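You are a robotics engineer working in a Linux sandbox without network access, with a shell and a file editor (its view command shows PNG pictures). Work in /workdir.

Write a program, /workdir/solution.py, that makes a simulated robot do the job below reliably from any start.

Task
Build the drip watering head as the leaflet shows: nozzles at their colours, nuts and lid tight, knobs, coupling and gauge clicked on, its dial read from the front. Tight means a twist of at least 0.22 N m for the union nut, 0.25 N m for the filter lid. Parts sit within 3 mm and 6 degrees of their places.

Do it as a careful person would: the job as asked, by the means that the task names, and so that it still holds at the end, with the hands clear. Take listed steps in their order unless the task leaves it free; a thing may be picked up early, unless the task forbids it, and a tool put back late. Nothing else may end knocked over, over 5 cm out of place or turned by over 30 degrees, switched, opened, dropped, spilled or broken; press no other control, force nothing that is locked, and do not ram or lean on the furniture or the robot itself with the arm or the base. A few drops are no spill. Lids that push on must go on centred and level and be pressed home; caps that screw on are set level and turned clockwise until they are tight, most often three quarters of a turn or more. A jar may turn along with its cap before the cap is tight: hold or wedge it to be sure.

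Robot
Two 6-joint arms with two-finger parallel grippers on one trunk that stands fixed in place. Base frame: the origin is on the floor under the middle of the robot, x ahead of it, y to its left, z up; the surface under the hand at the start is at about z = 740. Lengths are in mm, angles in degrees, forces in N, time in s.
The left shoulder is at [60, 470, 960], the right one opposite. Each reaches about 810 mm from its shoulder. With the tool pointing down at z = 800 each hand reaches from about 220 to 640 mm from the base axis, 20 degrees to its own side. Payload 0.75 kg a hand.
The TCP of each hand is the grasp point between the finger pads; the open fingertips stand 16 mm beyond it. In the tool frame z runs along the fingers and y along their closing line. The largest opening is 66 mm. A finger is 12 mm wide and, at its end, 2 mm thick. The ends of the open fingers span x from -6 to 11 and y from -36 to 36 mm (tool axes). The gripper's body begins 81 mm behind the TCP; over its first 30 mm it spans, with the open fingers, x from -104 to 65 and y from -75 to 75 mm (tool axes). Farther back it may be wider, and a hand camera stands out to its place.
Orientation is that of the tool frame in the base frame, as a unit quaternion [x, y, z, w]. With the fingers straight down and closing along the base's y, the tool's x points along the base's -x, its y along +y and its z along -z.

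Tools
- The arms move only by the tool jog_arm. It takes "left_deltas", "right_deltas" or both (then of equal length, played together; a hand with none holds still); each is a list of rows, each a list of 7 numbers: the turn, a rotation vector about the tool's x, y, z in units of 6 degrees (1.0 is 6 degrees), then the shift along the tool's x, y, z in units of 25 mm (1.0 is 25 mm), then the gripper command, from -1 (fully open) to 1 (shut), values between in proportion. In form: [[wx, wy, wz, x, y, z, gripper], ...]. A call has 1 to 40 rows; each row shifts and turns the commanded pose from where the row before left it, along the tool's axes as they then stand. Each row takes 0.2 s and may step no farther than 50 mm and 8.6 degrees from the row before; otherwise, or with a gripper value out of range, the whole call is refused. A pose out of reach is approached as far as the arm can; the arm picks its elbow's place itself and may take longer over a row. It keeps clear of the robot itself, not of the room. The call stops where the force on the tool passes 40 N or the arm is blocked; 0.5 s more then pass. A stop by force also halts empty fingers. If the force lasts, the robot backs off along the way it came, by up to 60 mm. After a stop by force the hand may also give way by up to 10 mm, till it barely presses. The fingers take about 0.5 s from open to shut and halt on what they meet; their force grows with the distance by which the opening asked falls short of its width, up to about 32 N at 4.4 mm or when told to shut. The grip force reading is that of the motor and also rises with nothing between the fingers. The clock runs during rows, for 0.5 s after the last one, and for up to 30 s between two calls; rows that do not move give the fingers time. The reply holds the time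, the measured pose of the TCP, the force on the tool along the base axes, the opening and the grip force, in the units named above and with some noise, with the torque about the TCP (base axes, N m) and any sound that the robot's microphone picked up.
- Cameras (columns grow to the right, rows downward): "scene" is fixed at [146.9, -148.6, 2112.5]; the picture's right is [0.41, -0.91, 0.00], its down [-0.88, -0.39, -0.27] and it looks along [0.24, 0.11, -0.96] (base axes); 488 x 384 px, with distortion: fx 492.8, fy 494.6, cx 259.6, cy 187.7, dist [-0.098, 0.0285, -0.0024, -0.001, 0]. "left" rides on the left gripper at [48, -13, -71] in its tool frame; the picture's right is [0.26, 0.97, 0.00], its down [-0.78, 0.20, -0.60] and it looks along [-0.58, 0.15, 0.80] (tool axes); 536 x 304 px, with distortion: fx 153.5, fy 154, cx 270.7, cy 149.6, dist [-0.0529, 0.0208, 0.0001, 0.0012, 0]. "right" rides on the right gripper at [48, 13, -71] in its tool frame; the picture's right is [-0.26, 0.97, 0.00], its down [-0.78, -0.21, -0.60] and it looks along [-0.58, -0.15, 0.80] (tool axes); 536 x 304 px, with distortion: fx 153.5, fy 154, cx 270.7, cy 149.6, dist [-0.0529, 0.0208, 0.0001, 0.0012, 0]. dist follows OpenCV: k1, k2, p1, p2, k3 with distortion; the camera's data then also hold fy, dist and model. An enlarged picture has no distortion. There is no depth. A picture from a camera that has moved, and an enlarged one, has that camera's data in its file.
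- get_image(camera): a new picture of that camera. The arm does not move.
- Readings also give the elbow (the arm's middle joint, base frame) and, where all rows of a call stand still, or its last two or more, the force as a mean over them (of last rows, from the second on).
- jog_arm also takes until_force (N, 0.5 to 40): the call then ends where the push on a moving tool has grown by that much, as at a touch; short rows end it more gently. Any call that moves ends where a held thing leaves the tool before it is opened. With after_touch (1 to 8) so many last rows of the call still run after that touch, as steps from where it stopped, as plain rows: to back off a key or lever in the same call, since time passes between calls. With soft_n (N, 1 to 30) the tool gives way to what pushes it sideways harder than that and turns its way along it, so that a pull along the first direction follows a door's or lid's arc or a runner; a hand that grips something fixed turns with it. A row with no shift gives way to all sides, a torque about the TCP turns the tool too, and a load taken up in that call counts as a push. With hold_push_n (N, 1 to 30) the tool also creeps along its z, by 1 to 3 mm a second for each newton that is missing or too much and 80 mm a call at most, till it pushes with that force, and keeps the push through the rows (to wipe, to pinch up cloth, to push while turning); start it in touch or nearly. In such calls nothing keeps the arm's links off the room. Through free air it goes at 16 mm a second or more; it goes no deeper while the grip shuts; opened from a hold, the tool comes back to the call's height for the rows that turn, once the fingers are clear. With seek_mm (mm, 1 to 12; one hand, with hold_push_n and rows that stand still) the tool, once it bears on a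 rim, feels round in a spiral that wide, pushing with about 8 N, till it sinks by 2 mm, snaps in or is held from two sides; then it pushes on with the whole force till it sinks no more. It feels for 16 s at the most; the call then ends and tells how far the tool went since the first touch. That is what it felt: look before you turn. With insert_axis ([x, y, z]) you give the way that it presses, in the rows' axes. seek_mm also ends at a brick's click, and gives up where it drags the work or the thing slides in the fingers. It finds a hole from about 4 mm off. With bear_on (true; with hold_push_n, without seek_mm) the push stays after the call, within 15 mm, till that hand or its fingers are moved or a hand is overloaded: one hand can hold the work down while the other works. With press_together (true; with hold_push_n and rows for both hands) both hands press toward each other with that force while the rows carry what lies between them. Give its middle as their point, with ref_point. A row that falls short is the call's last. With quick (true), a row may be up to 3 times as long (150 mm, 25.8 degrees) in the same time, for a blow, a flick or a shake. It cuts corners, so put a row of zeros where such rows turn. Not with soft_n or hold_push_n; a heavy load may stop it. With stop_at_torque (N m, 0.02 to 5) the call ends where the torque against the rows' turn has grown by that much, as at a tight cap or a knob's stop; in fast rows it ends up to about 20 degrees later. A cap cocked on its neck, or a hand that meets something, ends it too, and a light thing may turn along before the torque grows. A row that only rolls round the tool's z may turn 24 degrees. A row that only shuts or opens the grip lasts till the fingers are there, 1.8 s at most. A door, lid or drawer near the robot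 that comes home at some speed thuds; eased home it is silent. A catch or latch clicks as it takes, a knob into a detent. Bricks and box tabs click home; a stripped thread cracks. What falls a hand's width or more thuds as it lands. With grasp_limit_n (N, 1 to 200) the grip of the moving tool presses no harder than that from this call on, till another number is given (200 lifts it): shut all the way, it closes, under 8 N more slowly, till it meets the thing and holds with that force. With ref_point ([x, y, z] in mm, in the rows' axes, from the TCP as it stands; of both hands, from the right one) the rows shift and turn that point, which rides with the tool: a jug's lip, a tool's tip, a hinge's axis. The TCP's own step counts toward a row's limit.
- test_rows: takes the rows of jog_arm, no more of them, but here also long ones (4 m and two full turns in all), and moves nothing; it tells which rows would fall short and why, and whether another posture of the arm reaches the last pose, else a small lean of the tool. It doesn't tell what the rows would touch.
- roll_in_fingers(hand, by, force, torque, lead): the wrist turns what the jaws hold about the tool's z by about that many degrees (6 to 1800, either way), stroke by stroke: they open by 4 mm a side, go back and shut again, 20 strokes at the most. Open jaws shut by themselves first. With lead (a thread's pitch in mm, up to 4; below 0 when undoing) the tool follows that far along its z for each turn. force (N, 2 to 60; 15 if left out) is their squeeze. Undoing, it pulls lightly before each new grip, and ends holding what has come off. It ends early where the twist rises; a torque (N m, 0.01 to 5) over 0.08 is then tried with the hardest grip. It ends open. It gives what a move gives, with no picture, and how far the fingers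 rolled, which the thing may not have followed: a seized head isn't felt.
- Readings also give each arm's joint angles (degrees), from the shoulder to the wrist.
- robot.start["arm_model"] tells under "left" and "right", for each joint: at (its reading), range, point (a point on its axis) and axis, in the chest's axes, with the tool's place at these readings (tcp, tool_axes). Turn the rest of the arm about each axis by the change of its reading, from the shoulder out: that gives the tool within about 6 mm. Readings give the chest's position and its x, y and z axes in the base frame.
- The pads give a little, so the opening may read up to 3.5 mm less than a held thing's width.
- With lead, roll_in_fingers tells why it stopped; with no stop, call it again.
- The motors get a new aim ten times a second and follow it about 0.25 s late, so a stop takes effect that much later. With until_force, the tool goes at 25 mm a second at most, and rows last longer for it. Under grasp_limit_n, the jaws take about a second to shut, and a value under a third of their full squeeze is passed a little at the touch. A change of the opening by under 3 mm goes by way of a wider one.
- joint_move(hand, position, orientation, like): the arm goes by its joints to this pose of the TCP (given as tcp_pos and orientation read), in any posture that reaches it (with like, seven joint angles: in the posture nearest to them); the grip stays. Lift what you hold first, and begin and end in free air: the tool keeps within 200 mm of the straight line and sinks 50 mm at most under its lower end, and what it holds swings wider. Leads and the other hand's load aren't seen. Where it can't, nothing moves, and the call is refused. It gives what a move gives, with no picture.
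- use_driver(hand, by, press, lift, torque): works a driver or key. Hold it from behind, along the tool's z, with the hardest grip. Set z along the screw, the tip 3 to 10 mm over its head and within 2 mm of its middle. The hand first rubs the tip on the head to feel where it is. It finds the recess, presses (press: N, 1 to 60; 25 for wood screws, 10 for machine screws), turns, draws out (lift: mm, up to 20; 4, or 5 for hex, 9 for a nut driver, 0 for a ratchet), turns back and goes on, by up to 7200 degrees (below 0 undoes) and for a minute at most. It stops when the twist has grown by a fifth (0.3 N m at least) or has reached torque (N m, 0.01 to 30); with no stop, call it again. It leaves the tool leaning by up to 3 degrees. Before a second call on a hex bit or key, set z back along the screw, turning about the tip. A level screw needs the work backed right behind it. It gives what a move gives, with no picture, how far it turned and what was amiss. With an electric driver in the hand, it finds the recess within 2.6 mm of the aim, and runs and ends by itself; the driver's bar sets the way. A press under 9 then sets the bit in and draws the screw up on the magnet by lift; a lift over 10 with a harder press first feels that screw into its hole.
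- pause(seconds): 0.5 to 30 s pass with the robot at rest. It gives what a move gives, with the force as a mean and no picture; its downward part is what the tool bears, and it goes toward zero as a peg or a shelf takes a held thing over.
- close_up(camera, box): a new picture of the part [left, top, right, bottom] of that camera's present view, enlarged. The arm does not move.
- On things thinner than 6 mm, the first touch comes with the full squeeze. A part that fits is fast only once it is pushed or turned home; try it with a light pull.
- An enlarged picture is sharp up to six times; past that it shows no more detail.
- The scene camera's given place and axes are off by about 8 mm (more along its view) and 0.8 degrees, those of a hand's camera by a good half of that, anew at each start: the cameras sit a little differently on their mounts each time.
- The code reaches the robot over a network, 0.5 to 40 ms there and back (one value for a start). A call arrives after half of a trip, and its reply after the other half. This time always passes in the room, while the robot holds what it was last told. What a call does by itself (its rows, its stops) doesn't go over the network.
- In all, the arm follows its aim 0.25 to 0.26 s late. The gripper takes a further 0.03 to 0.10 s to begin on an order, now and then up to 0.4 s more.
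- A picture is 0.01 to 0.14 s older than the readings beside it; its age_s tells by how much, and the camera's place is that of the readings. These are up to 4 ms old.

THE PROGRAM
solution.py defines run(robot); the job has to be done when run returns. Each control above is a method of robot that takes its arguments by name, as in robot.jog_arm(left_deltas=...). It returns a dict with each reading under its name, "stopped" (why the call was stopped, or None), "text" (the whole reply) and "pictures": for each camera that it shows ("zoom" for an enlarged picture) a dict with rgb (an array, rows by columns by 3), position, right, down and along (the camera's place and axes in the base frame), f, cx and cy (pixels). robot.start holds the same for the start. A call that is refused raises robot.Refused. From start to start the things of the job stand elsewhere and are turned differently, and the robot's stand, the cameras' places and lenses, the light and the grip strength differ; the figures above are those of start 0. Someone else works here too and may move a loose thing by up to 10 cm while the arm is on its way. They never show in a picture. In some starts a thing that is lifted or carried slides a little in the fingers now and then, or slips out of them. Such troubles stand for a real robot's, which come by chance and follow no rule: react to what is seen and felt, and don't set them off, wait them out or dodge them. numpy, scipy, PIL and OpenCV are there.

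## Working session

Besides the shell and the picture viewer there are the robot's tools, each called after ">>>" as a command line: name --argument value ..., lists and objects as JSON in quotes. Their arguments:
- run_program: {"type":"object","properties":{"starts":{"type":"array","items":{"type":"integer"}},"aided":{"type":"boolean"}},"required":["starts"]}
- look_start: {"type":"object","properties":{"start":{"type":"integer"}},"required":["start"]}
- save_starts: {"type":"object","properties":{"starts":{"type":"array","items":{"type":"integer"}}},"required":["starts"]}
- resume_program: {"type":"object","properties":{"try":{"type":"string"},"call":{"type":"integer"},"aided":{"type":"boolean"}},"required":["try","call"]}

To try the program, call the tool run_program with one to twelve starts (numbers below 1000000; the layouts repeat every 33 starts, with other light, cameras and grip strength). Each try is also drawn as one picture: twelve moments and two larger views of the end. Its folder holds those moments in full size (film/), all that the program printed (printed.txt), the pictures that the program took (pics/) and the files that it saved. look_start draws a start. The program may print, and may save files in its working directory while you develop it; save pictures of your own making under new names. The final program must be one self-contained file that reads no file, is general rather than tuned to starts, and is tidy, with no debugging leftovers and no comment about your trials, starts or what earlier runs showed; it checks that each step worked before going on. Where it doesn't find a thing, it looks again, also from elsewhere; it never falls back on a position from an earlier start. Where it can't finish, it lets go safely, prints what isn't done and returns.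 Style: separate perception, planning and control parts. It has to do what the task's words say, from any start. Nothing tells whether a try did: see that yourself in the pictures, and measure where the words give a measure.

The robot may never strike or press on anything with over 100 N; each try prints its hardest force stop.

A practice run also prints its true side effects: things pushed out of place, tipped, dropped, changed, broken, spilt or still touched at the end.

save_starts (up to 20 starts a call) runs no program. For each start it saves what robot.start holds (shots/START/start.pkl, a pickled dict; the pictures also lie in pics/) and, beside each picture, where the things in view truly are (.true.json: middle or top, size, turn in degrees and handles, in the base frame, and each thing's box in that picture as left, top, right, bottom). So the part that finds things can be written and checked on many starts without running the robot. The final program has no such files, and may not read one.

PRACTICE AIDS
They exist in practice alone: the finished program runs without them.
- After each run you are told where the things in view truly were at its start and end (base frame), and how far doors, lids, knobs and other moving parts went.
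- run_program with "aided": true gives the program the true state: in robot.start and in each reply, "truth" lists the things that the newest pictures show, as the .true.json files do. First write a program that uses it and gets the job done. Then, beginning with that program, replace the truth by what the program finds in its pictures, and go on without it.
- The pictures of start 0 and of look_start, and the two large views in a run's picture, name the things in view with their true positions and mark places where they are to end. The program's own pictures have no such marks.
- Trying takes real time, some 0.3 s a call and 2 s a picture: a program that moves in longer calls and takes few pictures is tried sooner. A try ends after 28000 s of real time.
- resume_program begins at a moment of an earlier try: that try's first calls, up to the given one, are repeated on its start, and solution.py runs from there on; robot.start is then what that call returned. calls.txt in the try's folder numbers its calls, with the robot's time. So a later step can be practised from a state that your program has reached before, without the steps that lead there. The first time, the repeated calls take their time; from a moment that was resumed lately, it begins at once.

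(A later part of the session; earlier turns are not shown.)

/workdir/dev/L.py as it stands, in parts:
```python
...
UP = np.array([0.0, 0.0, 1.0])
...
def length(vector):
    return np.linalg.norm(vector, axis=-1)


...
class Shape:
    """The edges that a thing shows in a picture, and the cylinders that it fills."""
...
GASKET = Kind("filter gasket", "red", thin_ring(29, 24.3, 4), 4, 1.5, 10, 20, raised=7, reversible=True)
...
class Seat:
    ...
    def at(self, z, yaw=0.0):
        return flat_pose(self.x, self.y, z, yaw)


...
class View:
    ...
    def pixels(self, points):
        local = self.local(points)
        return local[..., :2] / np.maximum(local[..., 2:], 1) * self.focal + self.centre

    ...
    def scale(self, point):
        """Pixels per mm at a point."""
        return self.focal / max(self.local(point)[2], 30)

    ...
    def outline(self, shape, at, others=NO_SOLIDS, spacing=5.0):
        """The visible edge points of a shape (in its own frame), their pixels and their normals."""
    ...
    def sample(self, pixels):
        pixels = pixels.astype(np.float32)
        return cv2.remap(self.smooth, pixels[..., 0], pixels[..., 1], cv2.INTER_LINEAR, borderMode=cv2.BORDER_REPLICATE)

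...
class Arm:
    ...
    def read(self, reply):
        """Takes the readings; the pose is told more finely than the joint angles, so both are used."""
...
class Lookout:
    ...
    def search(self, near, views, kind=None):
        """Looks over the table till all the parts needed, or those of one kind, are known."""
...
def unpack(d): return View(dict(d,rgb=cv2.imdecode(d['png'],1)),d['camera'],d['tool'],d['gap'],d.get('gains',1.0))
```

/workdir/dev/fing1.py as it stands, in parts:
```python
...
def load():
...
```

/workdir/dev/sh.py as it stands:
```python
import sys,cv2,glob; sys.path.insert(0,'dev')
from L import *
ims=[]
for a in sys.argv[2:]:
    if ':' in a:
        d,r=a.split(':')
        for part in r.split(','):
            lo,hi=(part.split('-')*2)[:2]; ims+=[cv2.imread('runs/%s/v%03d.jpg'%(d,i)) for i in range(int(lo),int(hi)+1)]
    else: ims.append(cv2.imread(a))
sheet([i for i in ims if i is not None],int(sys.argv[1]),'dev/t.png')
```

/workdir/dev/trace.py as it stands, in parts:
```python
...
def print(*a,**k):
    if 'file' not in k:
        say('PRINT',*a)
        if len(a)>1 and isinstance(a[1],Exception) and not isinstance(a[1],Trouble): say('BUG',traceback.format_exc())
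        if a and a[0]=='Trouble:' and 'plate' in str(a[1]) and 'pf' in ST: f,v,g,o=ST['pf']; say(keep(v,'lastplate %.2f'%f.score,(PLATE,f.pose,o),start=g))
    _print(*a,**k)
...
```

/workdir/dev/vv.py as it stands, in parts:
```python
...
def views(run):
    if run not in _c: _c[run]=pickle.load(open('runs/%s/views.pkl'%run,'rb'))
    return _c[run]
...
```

```bash
cd /workdir; sed -n '/===== filter gasket/,$p' runs/038_start269/log.txt | cut -c1-200 | head -70
```

```text
 286.6 ===== filter gasket 0 call 165 real 452
 286.6  approach filter gasket [ 459. -263.  753.] right pitch 10 cost 0.6 to [381.  30. 821.]
 290.9   part filter gasket 0.70 at [ 458.2 -261.7  756. ] tilt 2 d [-0.8  1.8  4.2] v51
 293.0   part filter gasket 0.70 at [ 458.1 -261.4  756.6] tilt 1 d [-0.1  0.3  0.5] v52
 297.3   settle [-1.3 -0.3 -0.2 -0.2  1.4  0.5]
 299.8   sunk [-0.5 -0.9 -0.7 -0.3  0.  -0.2]
 304.9   part filter gasket 0.63 at [ 459.3 -263.3  756.6] tilt 1 d [ 0.2 -0.1  0.1] v53
 310.4   sunk [ 0.5 -0.9  0.3 -0.1 -0.2 -0.1]
 311.8   closed 4.2 9.9
 315.0   held 0.97 173 change [ 0.1  0.2 -0.1 -2.3  0.3  0.4] gap 4.5 v54
 315.0  insert 0
 320.1   held 0.68 178 change [ 0.5  0.1  1.   2.   0.7 -0.4] gap 4.2 v55
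 320.1   plate 0.81 669 d [-0.3  0.1 -0.4 -0.1 -0.1 -0.3] fresh v56
 322.4   held 0.86 177 change [ 0.6 -0.1 -0.1  0.   1.5 -0. ] gap 4.2 v57
 322.4   plate 0.70 648 d [ 0.3  0.6 -0.4  0.1 -0.2  0.2]  v58
 329.3   settle [-0.9 -0.3 -1.4  1.6  0.5  0.6]
 333.3    ! jog_arm stopped in row 3 (right hand): the held thing left the tool; the commanded pose is now the measured one []
 333.3 PRINT Trouble: stopped in row 3 (right hand): the held thing left the tool; the commanded pose is now the measured one
 333.3 RECOVER call 203 80.5(1.4,-0.7) 79.5(2.2,-0.4)
 333.3    right [396.   7. 835.] 0.0 v59
 348.2 find_plate 0.86 659 [317.  31. 741.] v60
 348.2 ===== filter gasket 0 call 212 real 538
 354.8   plate 0.77 675 d [-0.9  0.3 -0.9 -0.  -0.1 -0.1]  v61
 354.8   SEATED False False 0.81 72 [-2.1 -5.4  0.1 16.3 -5.2]  v62
 357.5   plate 0.74 782 d [-0.1 -0.2 -0.1  0.   0.1  0.2]  v63
 357.5   SEATED False False 0.88 37 [ 0.1 -4.7  6.4 21.3 -3.6]  v64
 361.2   plate 0.76 664 d [-0.2  0.5 -0.1  0.1  0.  -0. ]  v65
 361.2   SEATED False False 0.89 96 [-0.4 -3.6 12.  23.9 -3. ]  v66
 361.2 PRINT Trouble: the filter gasket is not seen in its place
 361.2 RECOVER call 218 
 361.2    left [385.  22. 887.] 58.2 v67
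 368.4 find_plate 0.85 661 [316.  31. 741.] v68
 374.8   plate 0.83 629 d [-0.7  0.5 -0.6  0.  -0.1 -0.1]  v69
 374.8   SEATED True True 0.91 85 [ 1.  -1.6  2.2 -3.3 -1.1]  v70
 374.8 ===== filter gasket 0 call 227 real 570
 374.8 PRINT Trouble: no way to take the filter gasket at [381.  27. 815.]
 374.8 RECOVER call 227 
 374.8    left [404.  15. 890.] 65.9 v71
 383.9 find_plate 0.85 661 [316.  32. 740.] v72
 390.4   plate 0.83 629 d [-1.1  0.  -0.7  0.  -0.  -0.1]  v73
 390.4   SEATED True True 0.92 85 [ 1.2 -1.6  2.1 -3.2 -1.3]  v74
 390.4 ===== filter gasket 0 call 236 real 592
 390.4 PRINT Trouble: no way to take the filter gasket at [381.  27. 815.]
 390.4 RECOVER call 236 
 390.4    left [403.  15. 889.] 65.9 v75
 399.5 find_plate 0.85 662 [316.  32. 740.] v76
 406.0   plate 0.82 618 d [-0.9  0.3 -0.4  0.  -0.1 -0.1]  v77
 406.0   SEATED True True 0.91 85 [ 0.1 -1.7  2.2 -3.3 -0. ]  v78
 406.0 ===== filter gasket 0 call 245 real 614
 406.0 PRINT Trouble: no way to take the filter gasket at [381.  27. 815.]
 406.0 RECOVER call 245 
 406.0    left [405.  15. 887.] 65.9 v79
 415.2 find_plate 0.84 662 [317.  32. 740.] v80
 421.8   plate 0.81 633 d [-0.9  0.6 -0.2  0.  -0.1 -0. ]  v81
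 421.8   SEATED True True 0.92 87 [ 1.  -1.4  2.3 -2.9 -1. ]  v82
 421.8 ===== filter gasket 0 call 254 real 638
 421.8 PRINT Trouble: no way to take the filter gasket at [381.  27. 815.]
 421.8 RECOVER call 254 
 421.8    left [406.  15. 891.] 65.9 v83
 431.0 find_plate 0.83 659 [316.  32. 740.] v84
 437.5   plate 0.84 621 d [-0.4  0.6 -0.6 -0.1 -0.1 -0. ]  v85
 437.5   SEATED True True 0.91 85 [ 0.3 -2.2  2.1 -3.7 -0.2]  v86
 437.5 ===== filter gasket 0 call 263 real 659
 437.5 PRINT Trouble: no way to take the filter gasket at [381.  27. 815.]
 437.5 RECOVER call 263 
 437.5    left [405.  15. 887.] 65.9 v87
 446.8 find_plate 0.84 659 [316.  32. 740.] v88
 453.5   plate 0.82 637 d [-0.   0.4 -0.3 -0.  -0.1 -0. ]  v89
 453.5   SEATED True True 0.92 87 [ 0.9 -1.6  2.2 -3.1 -0.9]  v90
 453.5 ===== filter gasket 0 call 272 real 681
```

```bash
cd /workdir; for s in 281 266 271; do echo == $s; sed -n '/===== filter gasket/,/===== filter lid/p' runs/038_start$s/log.txt | cut -c1-170 | grep -v 'find_plate'; done
```

```text
== 281
 302.8 ===== filter gasket 0 call 174 real 465
 302.8  approach filter gasket [ 501. -223.  753.] right pitch 10 cost 0.8 to [259.  90. 821.]
 307.8   part filter gasket 0.71 at [ 499.1 -220.8  758.5] tilt 1 d [-2.   1.8  6.7] v56
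 309.8   part filter gasket 0.72 at [ 498.9 -220.5  758.6] tilt 1 d [-0.1  0.3  0.1] v57
 313.8   sunk [-1.7  0.9 -1.6  0.2  0.4 -0.2]
 319.1   part filter gasket 0.60 at [ 500.1 -222.6  759. ] tilt 1 d [ 0.2 -0.4  0.4] v58
 324.4   settle [ 0.2 -0.9 -0.8 -0.2 -0.3 -0.1]
 328.9   sunk [ 1.3  0.1  0.8  0.3 -0.1 -0.1]
 330.0   closed 0.0 17.9
 331.0 PRINT Trouble: the fingers closed to 0 mm on the filter gasket
 331.0 RECOVER call 196 
 331.0    right [ 516. -244.  780.] 0.0 v59
 350.5   plate 0.81 583 d [ 0.6  1.2 -0.   0.2  0.1  0.2]  v61
 350.5   SEATED False True 0.79 86 [ 4.   0.4  2.  -0.9 -4.9]  v62
 353.4   plate 0.78 725 d [-0.7  0.4 -0.1 -0.1  0.2  0.1]  v63
 353.4   SEATED True True 0.88 88 [ 0.4  1.1  0.7  0.1 -0.9]  v64
 353.4 ===== filter gasket 0 call 209 real 523
 353.4  approach filter gasket [ 500. -223.  761.] right pitch 10 cost 0.7 to [260.  90. 821.]
 360.9   travel off right [-4.2  9.2  0.6  0.2  0.1  0.5] [ 0.4  0.8  0.2 -1.8  0.2  1.2]
 360.9   part filter gasket 0.71 at [ 498.3 -224.3  759.5] tilt 8 d [-1.8 -1.7  0.5] v65
 360.9  approach filter gasket [ 498. -225.  761.] right pitch 10 cost 1.2 to [260.  90. 821.]
 363.4   part filter gasket 0.76 at [ 498.  -224.3  758.7] tilt 8 d [-0.4  0.1 -0.8] v66
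 366.0   part filter gasket 0.80 at [ 498.1 -224.1  758.9] tilt 8 d [0.1 0.2 0.2] v67
 370.9   settle [ 1.1 -0.  -2.7  0.5 -0.2  0.4]
 374.5   sunk [ 0.1  0.7  0.4  0.1 -0.1  0.1]
 375.5   closed 0.0 4.9
 376.5 PRINT Trouble: the fingers closed to 0 mm on the filter gasket
 376.5 RECOVER call 226 
 376.5    right [ 491. -200.  780.] 0.0 v68
 396.0   plate 0.81 625 d [0.7 1.3 0.1 0.2 0.  0. ]  v70
 396.0   SEATED False True 0.78 86 [ 3.3  0.1  1.8 -1.2 -4.1]  v71
 399.0   plate 0.77 738 d [-0.   0.3  0.2 -0.1  0.1  0.1]  v72
 399.0   SEATED True True 0.87 89 [ 0.8  1.3  0.6  0.4 -1.4]  v73
 399.0 ===== filter gasket 0 call 239 real 575
 399.0  approach filter gasket [ 498. -224.  760.] right pitch 10 cost 1.4 to [260.  90. 821.]
 406.7   part filter gasket 0.76 at [ 496.9 -220.3  759.1] tilt 5 d [-1.2  3.8  0.3] v74
 406.7  approach filter gasket [ 497. -220.  761.] right pitch 10 cost 0.7 to [260.  90. 821.]
 409.0   part filter gasket 0.75 at [ 497.3 -220.4  759.5] tilt 5 d [ 0.4 -0.1  0.4] v75
 411.0   part filter gasket 0.76 at [ 497.4 -220.1  759.2] tilt 4 d [ 0.1  0.2 -0.3] v76
 415.6   sunk [ 0.5  0.1 -0.5  0.   0.   0. ]
 420.8   part filter gasket 0.63 at [ 500.  -223.1  758.8] tilt 0 d [ 1.6 -1.2 -0.5] v77
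 424.6   sunk [ 0.  -2.1 -0.1 -0.2  0.  -0.1]
 425.7   closed 0.0 14.3
 426.8 PRINT Trouble: the fingers closed to 0 mm on the filter gasket
 426.8 RECOVER call 259 
 426.8    right [ 513. -245.  774.] 0.0 v78
 446.3   plate 0.80 626 d [0.7 1.  0.  0.1 0.  0. ]  v80
 446.3   SEATED False True 0.79 84 [ 5.1  0.4  1.6 -0.9 -6.1]  v81
 449.2   plate 0.78 734 d [-0.4  0.4  0.1 -0.1  0.1  0.1]  v82
 449.2   SEATED True True 0.85 89 [ 0.4  0.9  0.6 -0.1 -1. ]  v83
 449.2 ===== filter gasket 0 call 272 real 639
 449.2  approach filter gasket [ 500. -223.  760.] right pitch 10 cost 0.6 to [260.  90. 821.]
 456.8   travel off right [-6.3  9.7 -1.5  0.2  0.4  0.8] [ 0.3  0.9 -0.1 -1.9  0.2  1.5]
 456.8   part filter gasket 0.83 at [ 518.7 -245.5  758.3] tilt 13 d [ 18.8 -22.5  -0.5] v84
 456.8  approach filter gasket [ 519. -246.  760.] right pitch 10 cost 1.0 to [260.  90. 821.]
 459.3   part filter gasket 0.81 at [ 518.8 -245.4  758.6] tilt 13 d [0.  0.1 0.3] v85
 461.1   part filter gasket 0.82 at [ 518.9 -245.5  758.4] tilt 13 d [ 0.1 -0.1 -0.1] v86
 468.5   sunk [-1.8  0.7 -1.  -0.1  0.3  0. ]
 470.2   closed 4.6 10.6
 473.4   held 0.99 134 change [ 1.1 -0.9  1.7  1.9  0.  -0.3] gap 4.6 v87
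 473.4  insert 0
 479.4   held 0.73 146 change [ 0.8  0.6 -0.9 -0.3  1.5  0.1] gap 4.3 v88
 479.4   plate 0.80 527 d [-1.4 -0.3  0.3  0.4  0.3 -0.1] fresh v89
 481.6   held 0.84 145 change [-0.2  0.1 -0.1 -1.4 -1.3  0.2] gap 4.3 v90
 481.6   plate 0.75 425 d [-0.8  0.2  0.1  0.4  0.3 -0.1]  v91
 488.8   sunk [ 1.  -1.2  0.  -0.1 -0.   0. ]
 489.7   lower True 79.5(-0.9,-0.6) end [ 0.5  0.6 79.5] tilt 0.3
 493.6   plate 0.78 571 d [-0.4  0.2 -0.   0.2  0.3  0. ]  v92
 493.6   SEATED True True 1.00 42 [ 1.2  0.4  0.1  3.  -2.1]  v93
 493.6 ===== filter lid 0 call 308 real 699
== 266
 283.4 ===== filter gasket 0 call 164 real 448
 283.4  approach filter gasket [ 453. -265.  755.] right pitch 10 cost 0.5 to [380.  31. 821.]
 287.3   part filter gasket 0.77 at [ 452.  -263.9  756. ] tilt 1 d [-0.9  1.4  2.7] v49
 289.3   part filter gasket 0.67 at [ 452.2 -263.9  756.2] tilt 1 d [ 0.2 -0.1  0.1] v50
 297.0   sunk [-0.2  0.2 -1.5 -0.1  0.1  0.3]
 302.1   part filter gasket 0.64 at [ 451.2 -261.9  756.3] tilt 0 d [0.  0.3 0.1] v51
 307.2   sunk [-0.9  0.2  0.2 -0.1  0.1  0.1]
 308.1   closed 4.5 8.4
 310.3    ! jog_arm stopped in row 4 (right hand): the held thing left the tool; the commanded pose is now the measured one []
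 310.3 PRINT Trouble: stopped in row 4 (right hand): the held thing left the tool; the commanded pose is now the measured one
 310.3 RECOVER call 186 
 310.3    right [ 438. -237.  782.] 0.0 v52
 329.6   plate 0.83 635 d [ 0.1  1.5 -1.3 -0.1 -0.1  0. ]  v54
 329.6   SEATED False True 0.72 86 [ 4.  -1.   2.7 -0.8 -5.1]  v55
 332.3   plate 0.85 744 d [-0.5  0.2 -0.6  0.1  0.   0.1]  v56
 332.3   SEATED True True 0.81 85 [-0.7 -0.6  1.8 -0.  -0.1]  v57
 332.3 ===== filter gasket 0 call 199 real 506
 339.2   fallen? filter gasket [[444, -264, 757]] v58
 344.9   FALLEN 0.79 319 [ 444. -264.  758.] tilt 14 v59
 344.9  approach filter gasket [ 444. -264.  758.] right pitch 0 cost 3.6 to [380.  31. 821.]
 350.0   part filter gasket 0.75 at [ 444.5 -263.6  756. ] tilt 15 d [-0.2  0.6 -0.1] v60
 352.1   part filter gasket 0.81 at [ 444.4 -263.3  756.1] tilt 14 d [-0.1  0.3  0.1] v61
 358.6   settle [ 0.9 -0.1 -1.9 -1.1 -0.1 -1.1]
 362.2   sunk [ 0.4  1.   0.5  0.  -0.1  0.3]
 363.1   closed 0.0 15.4
 364.1 PRINT Trouble: the fingers closed to 0 mm on the filter gasket
 364.1 RECOVER call 217 
 364.1    right [ 462. -281.  778.] 0.0 v62
 383.5   plate 0.81 675 d [ 0.5  0.7 -0.8 -0.1 -0.   0.1]  v64
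 383.5   SEATED True True 0.70 84 [ 2.6 -1.1  2.8 -0.9 -3.6]  v65
 383.5 ===== filter gasket 0 call 228 real 564
 383.5  approach filter gasket [ 444. -263.  758.] right pitch 5 cost 3.2 to [380.  31. 821.]
 391.3   part filter gasket 0.73 at [ 447.3 -266.2  756.2] tilt 13 d [ 2.9 -2.9  0.1] v66
 391.3  approach filter gasket [ 447. -266.  758.] right pitch 0 cost 4.4 to [380.  31. 821.]
 394.6   part filter gasket 0.74 at [ 446.8 -265.8  755.8] tilt 14 d [-0.4  0.4 -0.4] v67
 397.2   part filter gasket 0.79 at [ 446.9 -265.5  756.1] tilt 13 d [0.1 0.3 0.3] v68
 407.3   sunk [ 0.5  2.8  0.7  0.3 -0.2  0.1]
 408.2   closed 0.0 15.9
 409.2 PRINT Trouble: the fingers closed to 0 mm on the filter gasket
 409.2 RECOVER call 246 
 409.2    right [ 441. -240.  774.] 0.0 v69
 428.9   plate 0.83 684 d [-0.3  1.5 -0.5 -0.1  0.   0. ]  v71
 428.9   SEATED True True 0.83 58 [ 1.4 -0.7  2.5 -0.2 -2.2]  v72
 428.9 ===== filter gasket 0 call 257 real 619
 428.9  approach filter gasket [ 447. -266.  758.] right pitch 0 cost 4.2 to [380.  32. 821.]
 436.7   part filter gasket 0.82 at [ 433.6 -255.1  756.5] tilt 15 d [-13.3  10.5   0.4] v73
 436.7  approach filter gasket [ 433. -255.  758.] right pitch 10 cost 2.2 to [380.  32. 821.]
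 439.7   part filter gasket 0.81 at [ 433.9 -255.   756.3] tilt 15 d [ 0.3  0.1 -0.2] v74
 443.7   part filter gasket 0.85 at [ 434.  -254.5  756.3] tilt 15 d [0.1 0.5 0. ] v75
 451.9   sunk [-0.6  0.7 -0.   0.   0.1  0. ]
 453.4   closed 3.1 10.5
 456.6   held 1.00 177 change [ 1.3 -0.2 -0.6 -1.2  0.7  0.2] gap 3.1 v76
 456.6  insert 0
 461.4   held 0.95 171 change [-0.   0.1  0.3  0.2  0.2 -0. ] gap 2.8 v77
 461.4   plate 0.76 647 d [-0.4 -0.5 -0.4 -0.1 -0.3 -0.1] fresh v78
 463.3   held 0.92 171 change [-0.   0.   0.1  0.2  0.1 -0. ] gap 2.8 v79
 463.3   plate 0.72 644 d [ 0.3  0.1 -0.3 -0.  -0.3  0.1]  v80
 472.4   sunk [ 0.7  1.2  0.4  0.3 -0.1 -0. ]
 477.9   settle [-0.1  0.7  1.1  0.3 -0.  -0.4]
 477.9   lower True 80.9(1.7,1.0) 79.0(1.4,0.6) end [ 0.1 -0.8 76.8] tilt 0.4
 482.9   plate 0.71 776 d [ 0.1 -0.  -0.2 -0.2 -0.  -0. ]  v81
 482.9   SEATED True False 1.00 91 [ -0.3  -0.   10.3 -12.3   9.8]  v82
 482.9  PRESS -31.7923951948407
 491.4   plate 0.77 672 d [ 1.2  0.2 -0.3 -0.   0.1  0.1] fresh v83
 503.6   sunk [-0.3 -2.4 10.  -0.4 -0.6  0.2]
 511.3  pressed False 79.0(2.5,-0.1)F0/15 79.1(2.5,-0.2)F0/15 79.1(2.4,-0.1)F0/14 79.1(2.4,-0.1)F0/14 79.1(2.7,0.2)F0/24 79.1(2.7,0.2)F3/25
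 511.3   plate 0.71 693 d [-0.  -0.2 -0.5 -0.  -0.   0.1]  v84
 511.3   SEATED True False 0.85 82 [-0.5 -0.1  9.9 -8.8 13.9]  v85
 511.3  PRESS -50.90516017342321
 513.5   plate 0.74 671 d [ 0.2 -0.3 -0.3 -0.1 -0.  -0. ] fresh v86
 520.1   sunk [ 0.1  0.3 -0.1  0.  -0.  -0.2]
 526.8  pressed False 75.6(2.3,0.1)F0/10 71.6(0.7,0.7)F0/5 69.1(-0.3,0.1)F0/5 67.3(-0.3,-0.2)F0/12 67.1(-0.2,-0.0)F3/12
 526.8   plate 0.68 646 d [ 0.1 -0.2 -0.3 -0.1 -0.2 -0. ]  v87
 526.8   SEATED True True 0.89 87 [-0.5  0.6  0.9 -1.6  0.3]  v88
 526.8 ===== filter lid 0 call 332 real 754
== 271
 287.5 ===== filter gasket 0 call 173 real 449
 287.5  approach filter gasket [ 447. -211.  754.] right pitch 0 cost 0.2 to [365.  -4. 821.]
 291.4   part filter gasket 0.67 at [ 446.6 -210.   757.6] tilt 2 d [-0.4  0.6  5.2] v51
 293.4   part filter gasket 0.74 at [ 446.7 -210.   757.8] tilt 0 d [0.1 0.  0.1] v52
 299.9   sunk [ 0.  -0.3  0.1 -0.1  0.1  0.1]
 305.0   part filter gasket 0.65 at [ 447.8 -211.9  757.9] tilt 1 d [ 0.1 -0.2  0.1] v53
 310.3   settle [ 0.7  0.  -2.9 -1.1  0.1 -0.2]
 311.7   sunk [-0.8 -0.9  0.5  0.2  0.2 -0.1]
 312.6   closed 0.6 0.0
 313.6 PRINT Trouble: the fingers closed to 1 mm on the filter gasket
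 313.6 RECOVER call 195 
 313.6    right [ 464. -233.  776.] 0.6 v54
 337.9   plate 0.83 568 d [ 0.8  1.9  0.6  0.1 -0.1  0. ]  v56
 337.9   SEATED True True 0.80 82 [-0.1 -1.   1.7 -0.5 -0.4]  v57
 337.9 ===== filter gasket 0 call 207 real 506
 337.9  approach filter gasket [ 448. -212.  759.] right pitch 0 cost 0.0 to [366.  -3. 821.]
 341.5   part filter gasket 0.73 at [ 449.8 -211.5  757.2] tilt 13 d [ 2.   0.3 -0.6] v58
 341.5  approach filter gasket [ 450. -212.  759.] right pitch 0 cost 0.7 to [366.  -3. 821.]
 344.2   part filter gasket 0.77 at [ 450.2 -211.8  757.1] tilt 12 d [ 0.4 -0.3 -0.2] v59
 346.9   part filter gasket 0.78 at [ 449.8 -211.7  757.1] tilt 13 d [-0.4  0.1  0.1] v60
 352.7   sunk [-0.9 -1.  -0.8 -0.2  0.2 -0.1]
 354.4   closed 4.0 11.2
 357.6   held 1.00 149 change [ 0.8  0.1 -0.5  3.  -0.5  0. ] gap 4.0 v61
 357.6  insert 0
 361.8   held 0.77 146 change [-0.1 -0.1 -0.2  0.2 -0.1 -0. ] gap 4.0 v62
 361.8   plate 0.82 395 d [ 0.7 -0.2 -0.   0.1 -0.1  0. ] fresh v63
 364.0   held 0.76 146 change [-0.   0.1  0.1  0.1 -0.2 -0. ] gap 4.0 v64
 364.0   plate 0.75 374 d [0.1 0.1 0.3 0.1 0.  0. ]  v65
 371.9   sunk [-0.7 -1.3  0.3 -0.1  0.2 -0.1]
 372.9   lower True 78.9(-1.2,0.8) end [ 0.2 -0.1 79. ] tilt 0.2
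 376.7   plate 0.71 500 d [-0.4 -0.8 -0.2 -0.2  0.1  0. ]  v66
 376.7   SEATED True True 0.87 88 [-0.5 -0.9  1.   0.9  0.9]  v67
 376.7 ===== filter lid 0 call 241 real 563
```

```bash
cd /workdir; python3 dev/sh.py 3 038_start269:57-59,62,64,66 038_start281:57-59,67,68,77,78 038_start271:53,54 && echo ok
```

```text
ok
```

View /workdir/dev/t.png

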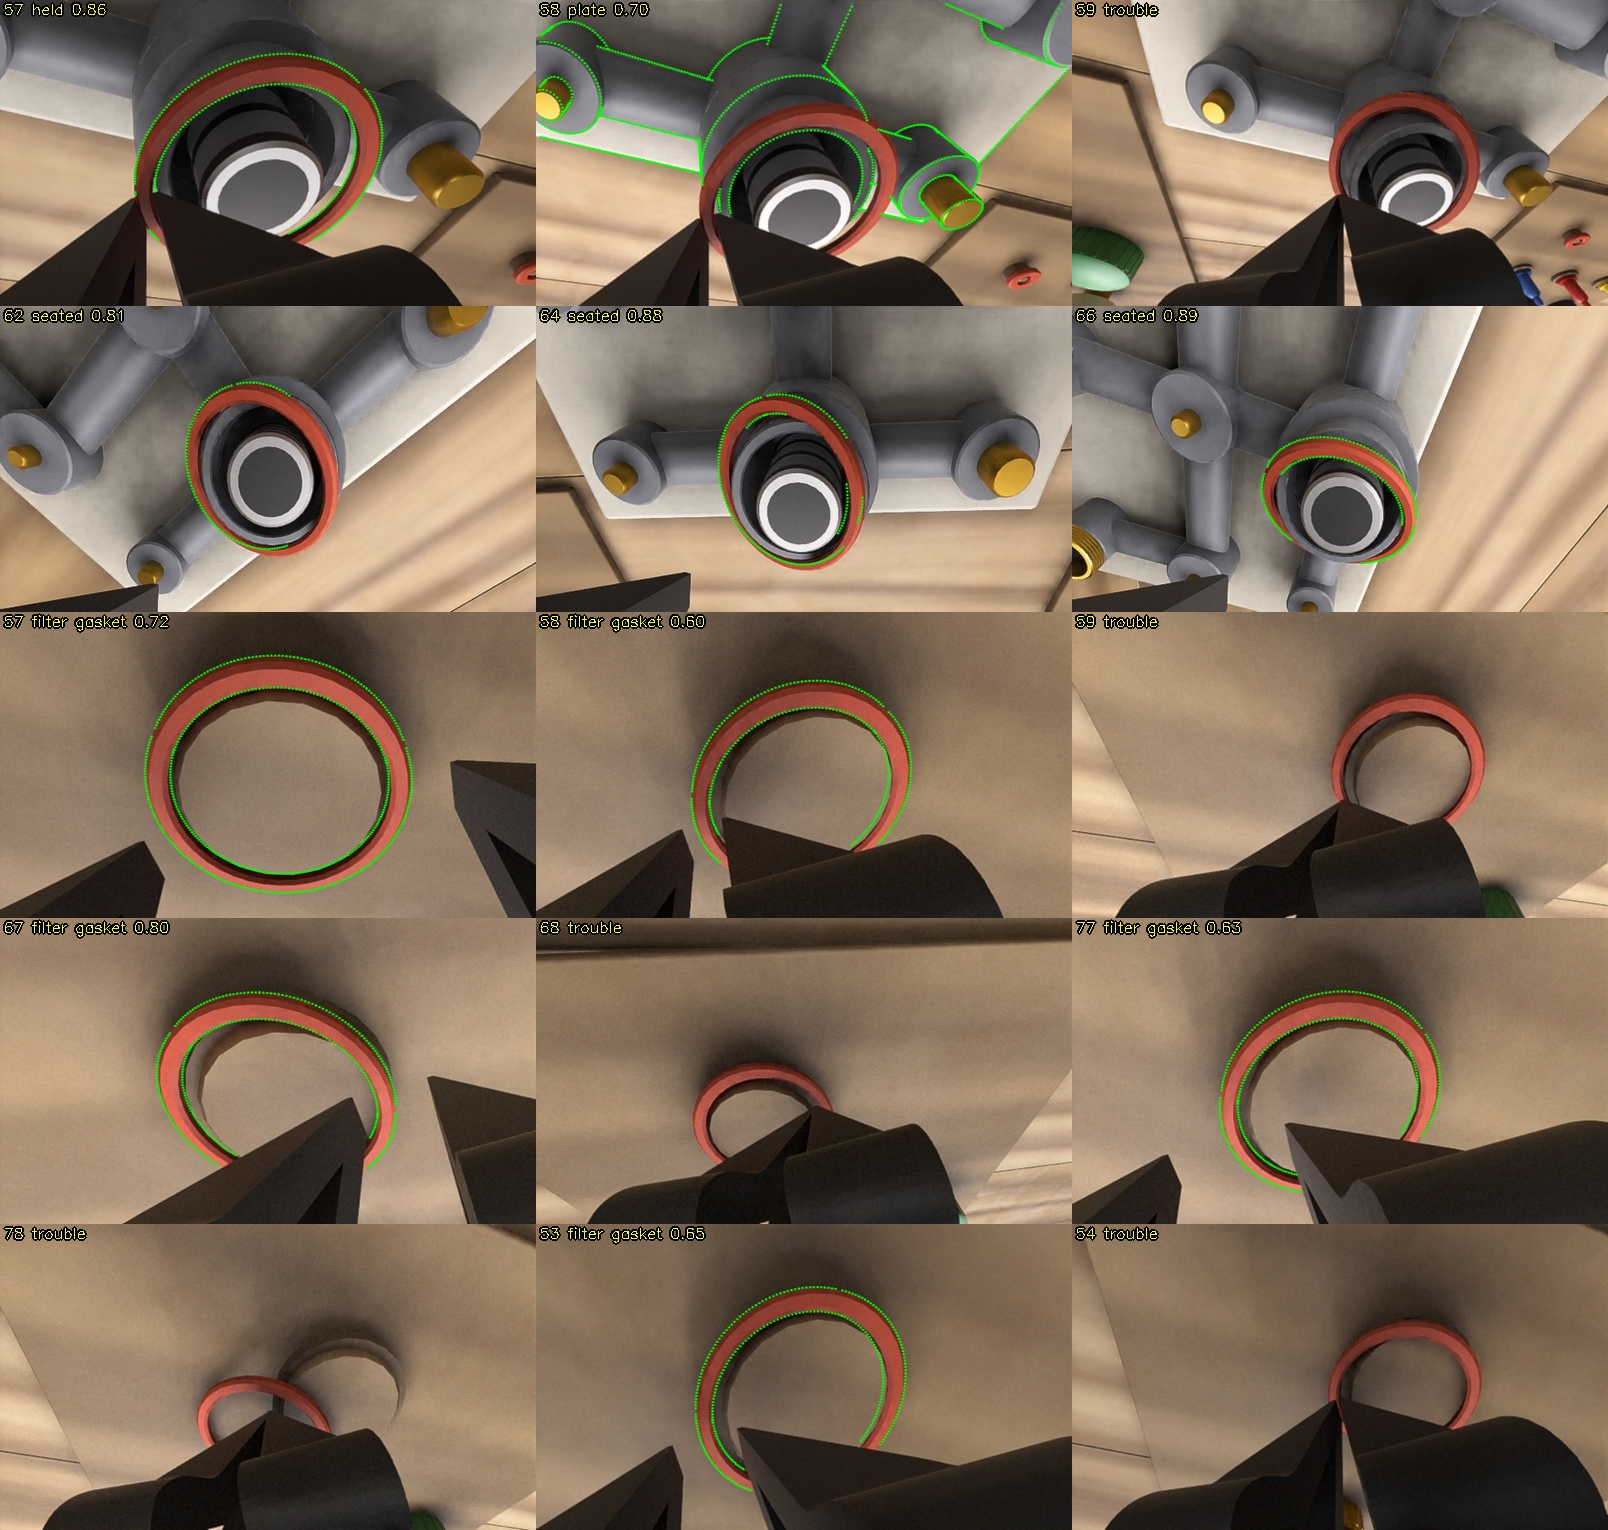

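```bash
cd /workdir; cat > dev/s6.py <<'E'
import glob,re
for f in sorted(glob.glob('runs/03[2-9]_start*/log.txt')+glob.glob('runs/04*_start*/log.txt')):
    T=open(f).read()
    m=re.search(r'===== filter gasket(.*?)(===== filter lid|$)',T,re.S)
    if not m: continue
    G=m.group(1); first=G.split('closed')[0]
    z=re.findall(r'part filter gasket ([\d.]+) at \[.*? ([\d.]+) *\] tilt (\d+)',first); sk=re.findall(r'sunk \[ *(\S+) +(\S+) +(\S+)',first)
    lid=re.findall(r'part filter lid [\d.]+ at \[.*? ([\d.]+) *\]',T)[:2]
    h=re.search(r'held [\d.]+ \d+ change \[ *(\S+) +(\S+) +(\S+)',G)
    if z and sk and lid: print(f[5:17],'z',' '.join(a[1]+'/'+a[0] for a in z[-2:]),'lid',lid[-1],'diff %.1f'%(float(z[-1][1])-float(lid[-1])-7),'sunk',sk[-1][2],'closed',re.findall(r'closed ([\d.]+)',G),'helddz',h and h.group(3),'left'*('left the tool' in G),'PRESS'*G.count('PRESS'))
E
python3 dev/s6.py
```

```text
032_start101 z 757.4/0.67 757.3/0.69 lid 747.3 diff 3.0 sunk -0.2 closed ['4.2'] helddz -0.7  
032_start107 z 758.2/0.78 758.4/0.65 lid 748. diff 3.4 sunk -0.3 closed ['2.7', '2.7'] helddz 0.3 left 
032_start122 z 757./0.73 757.4/0.54 lid 748.3 diff 2.1 sunk 2.2 closed ['0.0', '2.6'] helddz 1.3  
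032_start135 z 756.1/0.66 756./0.59 lid 746.9 diff 2.1 sunk 0.3 closed ['4.6'] helddz 0.1  
032_start139 z 757.3/0.74 757.1/0.69 lid 748.1 diff 2.0 sunk 0.2 closed ['2.7'] helddz 2.6  PRESSPRESS
032_start146 z 756.2/0.74 756.3/0.68 lid 746.8 diff 2.5 sunk 1.1 closed ['0.0', '3.2'] helddz 0.1  PRESS
032_start151 z 756.5/0.78 756.4/0.62 lid 746.3 diff 3.1 sunk 0.3 closed ['2.9'] helddz 5.  
032_start157 z 754.7/0.75 754.7/0.67 lid 744.7 diff 3.0 sunk -0.9 closed ['4.5'] helddz -0.7  
032_start162 z 753.2/0.68 752.8/0.59 lid 744.9 diff 0.9 sunk 0.2 closed ['4.2'] helddz -0.2  
032_start166 z 753.4/0.82 753.4/0.69 lid 744.7 diff 1.7 sunk -0.3 closed ['4.2'] helddz 0.5  
034_start220 z 756.4/0.73 756.5/0.61 lid 746.8 diff 2.7 sunk -1.5 closed ['2.8'] helddz 0.1  PRESSPRESS
034_start221 z 756.9/0.63 756.4/0.62 lid 747.8 diff 1.6 sunk 0.6 closed ['0.0', '4.3', '4.0'] helddz 0.8  
034_start222 z 753.9/0.63 754.2/0.63 lid 745.1 diff 2.1 sunk 0.1 closed ['4.0'] helddz 0.6  
034_start223 z 755.1/0.73 755.1/0.65 lid 744.8 diff 3.3 sunk -0.4 closed ['4.5'] helddz -0.4  
034_start224 z 756.4/0.74 756.3/0.60 lid 747.6 diff 1.7 sunk 0.4 closed ['4.5'] helddz 0.1  PRESS
034_start225 z 760.6/0.67 760.3/0.66 lid 750.3 diff 3.0 sunk 0.2 closed ['3.9', '4.5'] helddz -0.8 left 
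034_start226 z 756.8/0.62 757.3/0.68 lid 748.2 diff 2.1 sunk 0.5 closed ['3.8', '3.3'] helddz 1.  
034_start227 z 757.9/0.70 758.4/0.58 lid 750.2 diff 1.2 sunk -0.1 closed ['2.9'] helddz 0.5  
034_start228 z 753.1/0.62 752.8/0.61 lid 746. diff -0.2 sunk -0.2 closed ['4.3'] helddz -0.8  PRESS
034_start229 z 758.6/0.81 758.6/0.63 lid 747.8 diff 3.8 sunk -0.5 closed ['4.6'] helddz -0.2  
037_start231 z 757.5/0.73 757.4/0.68 lid 747.9 diff 2.5 sunk 0.3 closed ['4.7'] helddz 1.3  
037_start237 z 754.9/0.71 755.2/0.63 lid 746.8 diff 1.4 sunk -1. closed ['4.5'] helddz 0.2  
037_start239 z 758.3/0.79 758.3/0.71 lid 747.9 diff 3.4 sunk -0.2 closed ['2.8'] helddz 3.3  
037_start246 z 755.5/0.67 755.1/0.64 lid 747.2 diff 0.9 sunk 0.3 closed ['2.7'] helddz -0.5  PRESS
037_start249 z 761.8/0.72 761.2/0.69 lid 749.8 diff 4.4 sunk -0.3 closed ['0.0', '4.3'] helddz -1.4  
037_start250 z 754.4/0.74 754.5/0.64 lid 745.9 diff 1.6 sunk -0.4 closed ['2.6'] helddz 0.7  
037_start251 z 756.6/0.70 756.8/0.63 lid 747.5 diff 2.3 sunk 0.4 closed ['2.8'] helddz 1.6  PRESSPRESS
037_start252 z 757.2/0.72 757.1/0.58 lid 747.8 diff 2.3 sunk 0.2 closed ['4.1', '4.1'] helddz -0.5 left 
037_start258 z 760.3/0.74 760.2/0.61 lid 749.8 diff 3.4 sunk -1. closed ['4.1'] helddz -0.  PRESS
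037_start263 z 756.9/0.73 757./0.64 lid 747.8 diff 2.2 sunk 0.4 closed ['2.8'] helddz 0.1  
038_start265 z 753.3/0.73 753.4/0.68 lid 744.7 diff 1.7 sunk -2. closed ['4.0'] helddz -0.2  
038_start266 z 756.2/0.67 756.3/0.64 lid 746.7 diff 2.6 sunk 0.2 closed ['4.5', '0.0', '0.0', '3.1'] helddz -0.6 left PRESSPRESS
038_start267 z 756.7/0.68 756.3/0.59 lid 746.6 diff 2.7 sunk -0.4 closed ['4.6'] helddz -0.  
038_start268 z 759.2/0.78 759.5/0.61 lid 749.2 diff 3.3 sunk -0.8 closed ['4.0'] helddz -0.4  
038_start271 z 757.8/0.74 757.9/0.65 lid 747.7 diff 3.2 sunk 0.5 closed ['0.6', '4.0'] helddz -0.5  
038_start273 z 756./0.76 756.5/0.70 lid 746.8 diff 2.7 sunk -0.4 closed ['2.9'] helddz 1.1  
038_start274 z 755.5/0.81 755.4/0.62 lid 746.7 diff 1.7 sunk -1.5 closed ['2.7'] helddz 0.4  
038_start275 z 757.5/0.70 758.1/0.62 lid 748.5 diff 2.6 sunk 0.4 closed ['2.8', '4.4'] helddz 0.5  
038_start280 z 754.5/0.79 754.2/0.82 lid 746.8 diff 0.4 sunk -0.9 closed ['4.1'] helddz -0.4 left 
038_start281 z 758.6/0.72 759./0.60 lid 747.8 diff 4.2 sunk 0.8 closed ['0.0', '0.0', '0.0', '4.6'] helddz 1.7  
038_start283 z 756.4/0.79 756.4/0.72 lid 749.8 diff -0.4 sunk -0.4 closed ['2.8'] helddz 0.5  
```

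```bash
cd /workdir; cat dev/vv.py; cat dev/dbg.py; cat > dev/g2.py <<'E'
from vv import *
import glob,re
D=[]
for d in sorted(glob.glob('runs/03[2-8]_start*')):
    try: V=pickle.load(open(d+'/views.pkl','rb')); T=open(d+'/log.txt').read()
    except Exception: continue
    lid=re.findall(r'part filter lid [\d.]+ at \[.*? ([\d.]+) *\]',T)[:2]
    G=[x for x in V if x.get('kind')=='filter gasket']
    if not lid or len(G)<3: continue
    P=[x for x in G if x['tag'].startswith('filter gasket')][:3]; H=[x for x in G if x['tag'].startswith('held')][:3]; S=[x for x in G if x['tag'].startswith('seated')][-1:]
    D.append((d[5:],float(lid[-1]),P,H,S))
pickle.dump(D,open('dev/gask.pkl','wb')); print(len(D))
E
export OMP_NUM_THREADS=1; PYTHONPATH=dev:$PYTHONPATH python3 dev/g2.py 2>&1 | tail -3
```

```text
import sys; sys.path.insert(0,'dev')
from L import *
KN={k.name:k for k in KINDS}
_c={}
def views(run):
    if run not in _c: _c[run]=pickle.load(open('runs/%s/views.pkl'%run,'rb'))
    return _c[run]
def getv(run,n):
    d=views(run)[n-1]; return unpack(d),d
def crop(v,pts,size=520,shape=None,at=None,others=NO_SOLIDS):
    p=v.pixels(pts); c=(p.min(0)+p.max(0))/2; h=(p.max(0)-p.min(0)).max()/2*1.15; s=size/2/h
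    M=np.array([[s,0,size/2-s*c[0]],[0,s,size/2-s*c[1]]]); im=cv2.warpAffine(np.ascontiguousarray(v.rgb[:,:,::-1]),M,(size,size),flags=cv2.INTER_CUBIC)
    im=(255*(im/255.)**0.7).astype(np.uint8)
    if shape:
        for q in v.outline(shape,at,others,7)[1]: cv2.circle(im,tuple(np.round((M@[*q,1])*16).astype(int)),14,(255,0,255),-1,cv2.LINE_AA,4)
    return im
if __name__=='__main__':
    ims=[]
    for a in sys.argv[2:]:
        run,ns=a.split(':')
        for n in ns.split(','):
            v,d=getv(run,int(n)); k=KN[d['kind']]; at=d['things'][0][0]
            ims.append(label(crop(v,carry(at,k.hull),520,k.shape,at),n+' '+d['tag']))
    sheet(ims,int(sys.argv[1]),'dev/t.png')


# ---------------- development helpers
import pickle, time, os
np.set_printoptions(precision=2, suppress=True, linewidth=200)
def draw(view, shape, at, others=NO_SOLIDS, im=None, col=(0,255,0), sc=1.5):
    if im is None: im=cv2.resize(np.ascontiguousarray(view.rgb[:,:,::-1]),None,fx=sc,fy=sc,interpolation=cv2.INTER_CUBIC)
    for p in view.outline(shape,at,others,3)[1]: cv2.circle(im,tuple(np.round(((p+.5)*sc-.5)*16).astype(int)),9,col,-1,cv2.LINE_AA,4)
    return im
def sheet(ims,cols,name):
    h=max(i.shape[0] for i in ims);w=max(i.shape[1] for i in ims)
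    ims=[cv2.copyMakeBorder(i,0,h-i.shape[0],0,w-i.shape[1],0) for i in ims]
    while len(ims)%cols: ims.append(ims[0]*0)
    cv2.imwrite(name,np.vstack([np.hstack(ims[i:i+cols]) for i in range(0,len(ims),cols)]))
def label(im,text):
    cv2.putText(im,text,(3,14),0,.5,(0,0,0),3); cv2.putText(im,text,(3,14),0,.5,(0,255,255),1); return im
def pack(v,**k):
    return dict(png=cv2.imencode('.png',v.rgb)[1],f=v.focal,cx=v.centre[0],cy=v.centre[1],camera=v.camera,tool=v.tool,gap=v.gap,gains=(v.smooth.mean((0,1))/(v.rgb.mean((0,1))+1e-6)),**k)
def unpack(d): return View(dict(d,rgb=cv2.imdecode(d['png'],1)),d['camera'],d['tool'],d['gap'],d.get('gains',1.0))
41
```

```bash
cd /workdir; export OMP_NUM_THREADS=1; cat > dev/g3.py <<'E'
from vv import *
import L
D=pickle.load(open('dev/gask.pkl','rb'))
# radial profile of redness / colour across the fitted outline
def prof(v,at,which):
    s=Shape(); s.rims=[GASKET.shape.rims[which]]; s.cylinders=GASKET.shape.cylinders
    p,px,n=v.outline(s,at)
    c=v.pixels(at[:3,3]+2*UP); n=n*np.sign(((px-c)*n).sum(1))[:,None]
    sc=v.scale(at[:3,3]); o=np.arange(-2.5,2.6,.5)
    im=v.sample(px[:,None]+o[:,None]*sc*n[:,None]); l=np.log(im+10); return (l[...,0]-l[...,1]).mean(0)
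for d,lid,P,H,S in D[::4]:
    x=P[1]; v=unpack(x); at=x['things'][0][0]
    print(d,'%.1f'%(at[2,3]-lid-7),'dist %.0f'%length(v.eye-at[:3,3]),'out',prof(v,at,0),'in',prof(v,at,1))
E
python3 dev/g3.py; python3 dev/vv.py 3 038_start281:57,58 038_start280:$(grep -m2 'part filter gasket' runs/038_start280/log.txt | tail -1 | sed 's/.* v//') 038_start269:52,54,57
```

```text
032_start101 3.1 dist 103 out [0.74 0.74 0.69 0.69 0.66 0.44 0.23 0.18 0.18 0.18 0.18] in [0.26 0.28 0.3  0.33 0.42 0.47 0.62 0.78 0.74 0.73 0.73]
032_start139 2.2 dist 101 out [0.72 0.73 0.69 0.7  0.68 0.44 0.21 0.16 0.16 0.15 0.15] in [0.22 0.24 0.26 0.29 0.35 0.51 0.69 0.78 0.73 0.74 0.72]
032_start162 1.3 dist 101 out [0.73 0.71 0.7  0.64 0.62 0.4  0.18 0.14 0.13 0.13 0.13] in [0.22 0.24 0.25 0.27 0.34 0.39 0.5  0.68 0.71 0.67 0.69]
034_start222 1.8 dist 99 out [0.73 0.73 0.7  0.68 0.65 0.42 0.2  0.14 0.13 0.13 0.13] in [0.21 0.23 0.25 0.27 0.35 0.4  0.53 0.71 0.71 0.7  0.7 ]
034_start226 1.6 dist 101 out [0.73 0.73 0.74 0.71 0.67 0.44 0.21 0.15 0.14 0.14 0.14] in [0.19 0.21 0.22 0.24 0.33 0.39 0.51 0.68 0.71 0.7  0.7 ]
037_start231 2.6 dist 108 out [0.72 0.71 0.67 0.68 0.64 0.41 0.19 0.14 0.14 0.14 0.14] in [0.21 0.24 0.25 0.28 0.37 0.44 0.63 0.75 0.7  0.72 0.68]
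037_start249 3.7 dist 131 out [0.7  0.67 0.65 0.64 0.57 0.42 0.25 0.16 0.13 0.13 0.13] in [0.21 0.25 0.28 0.34 0.39 0.44 0.61 0.71 0.68 0.69 0.65]
037_start258 2.6 dist 140 out [0.7  0.69 0.68 0.67 0.61 0.44 0.27 0.17 0.14 0.14 0.14] in [0.21 0.23 0.26 0.33 0.43 0.5  0.68 0.73 0.69 0.7  0.67]
038_start267 3.1 dist 112 out [0.71 0.7  0.66 0.67 0.62 0.41 0.2  0.14 0.14 0.14 0.14] in [0.21 0.24 0.27 0.3  0.38 0.4  0.56 0.73 0.7  0.7  0.67]
038_start274 1.8 dist 115 out [0.7  0.67 0.67 0.68 0.63 0.41 0.21 0.14 0.14 0.14 0.14] in [0.21 0.25 0.27 0.3  0.38 0.47 0.68 0.75 0.71 0.73 0.67]
038_start283 -0.4 dist 105 out [0.71 0.71 0.67 0.68 0.64 0.41 0.19 0.14 0.13 0.13 0.13] in [0.22 0.25 0.27 0.29 0.37 0.47 0.67 0.76 0.7  0.72 0.69]
```

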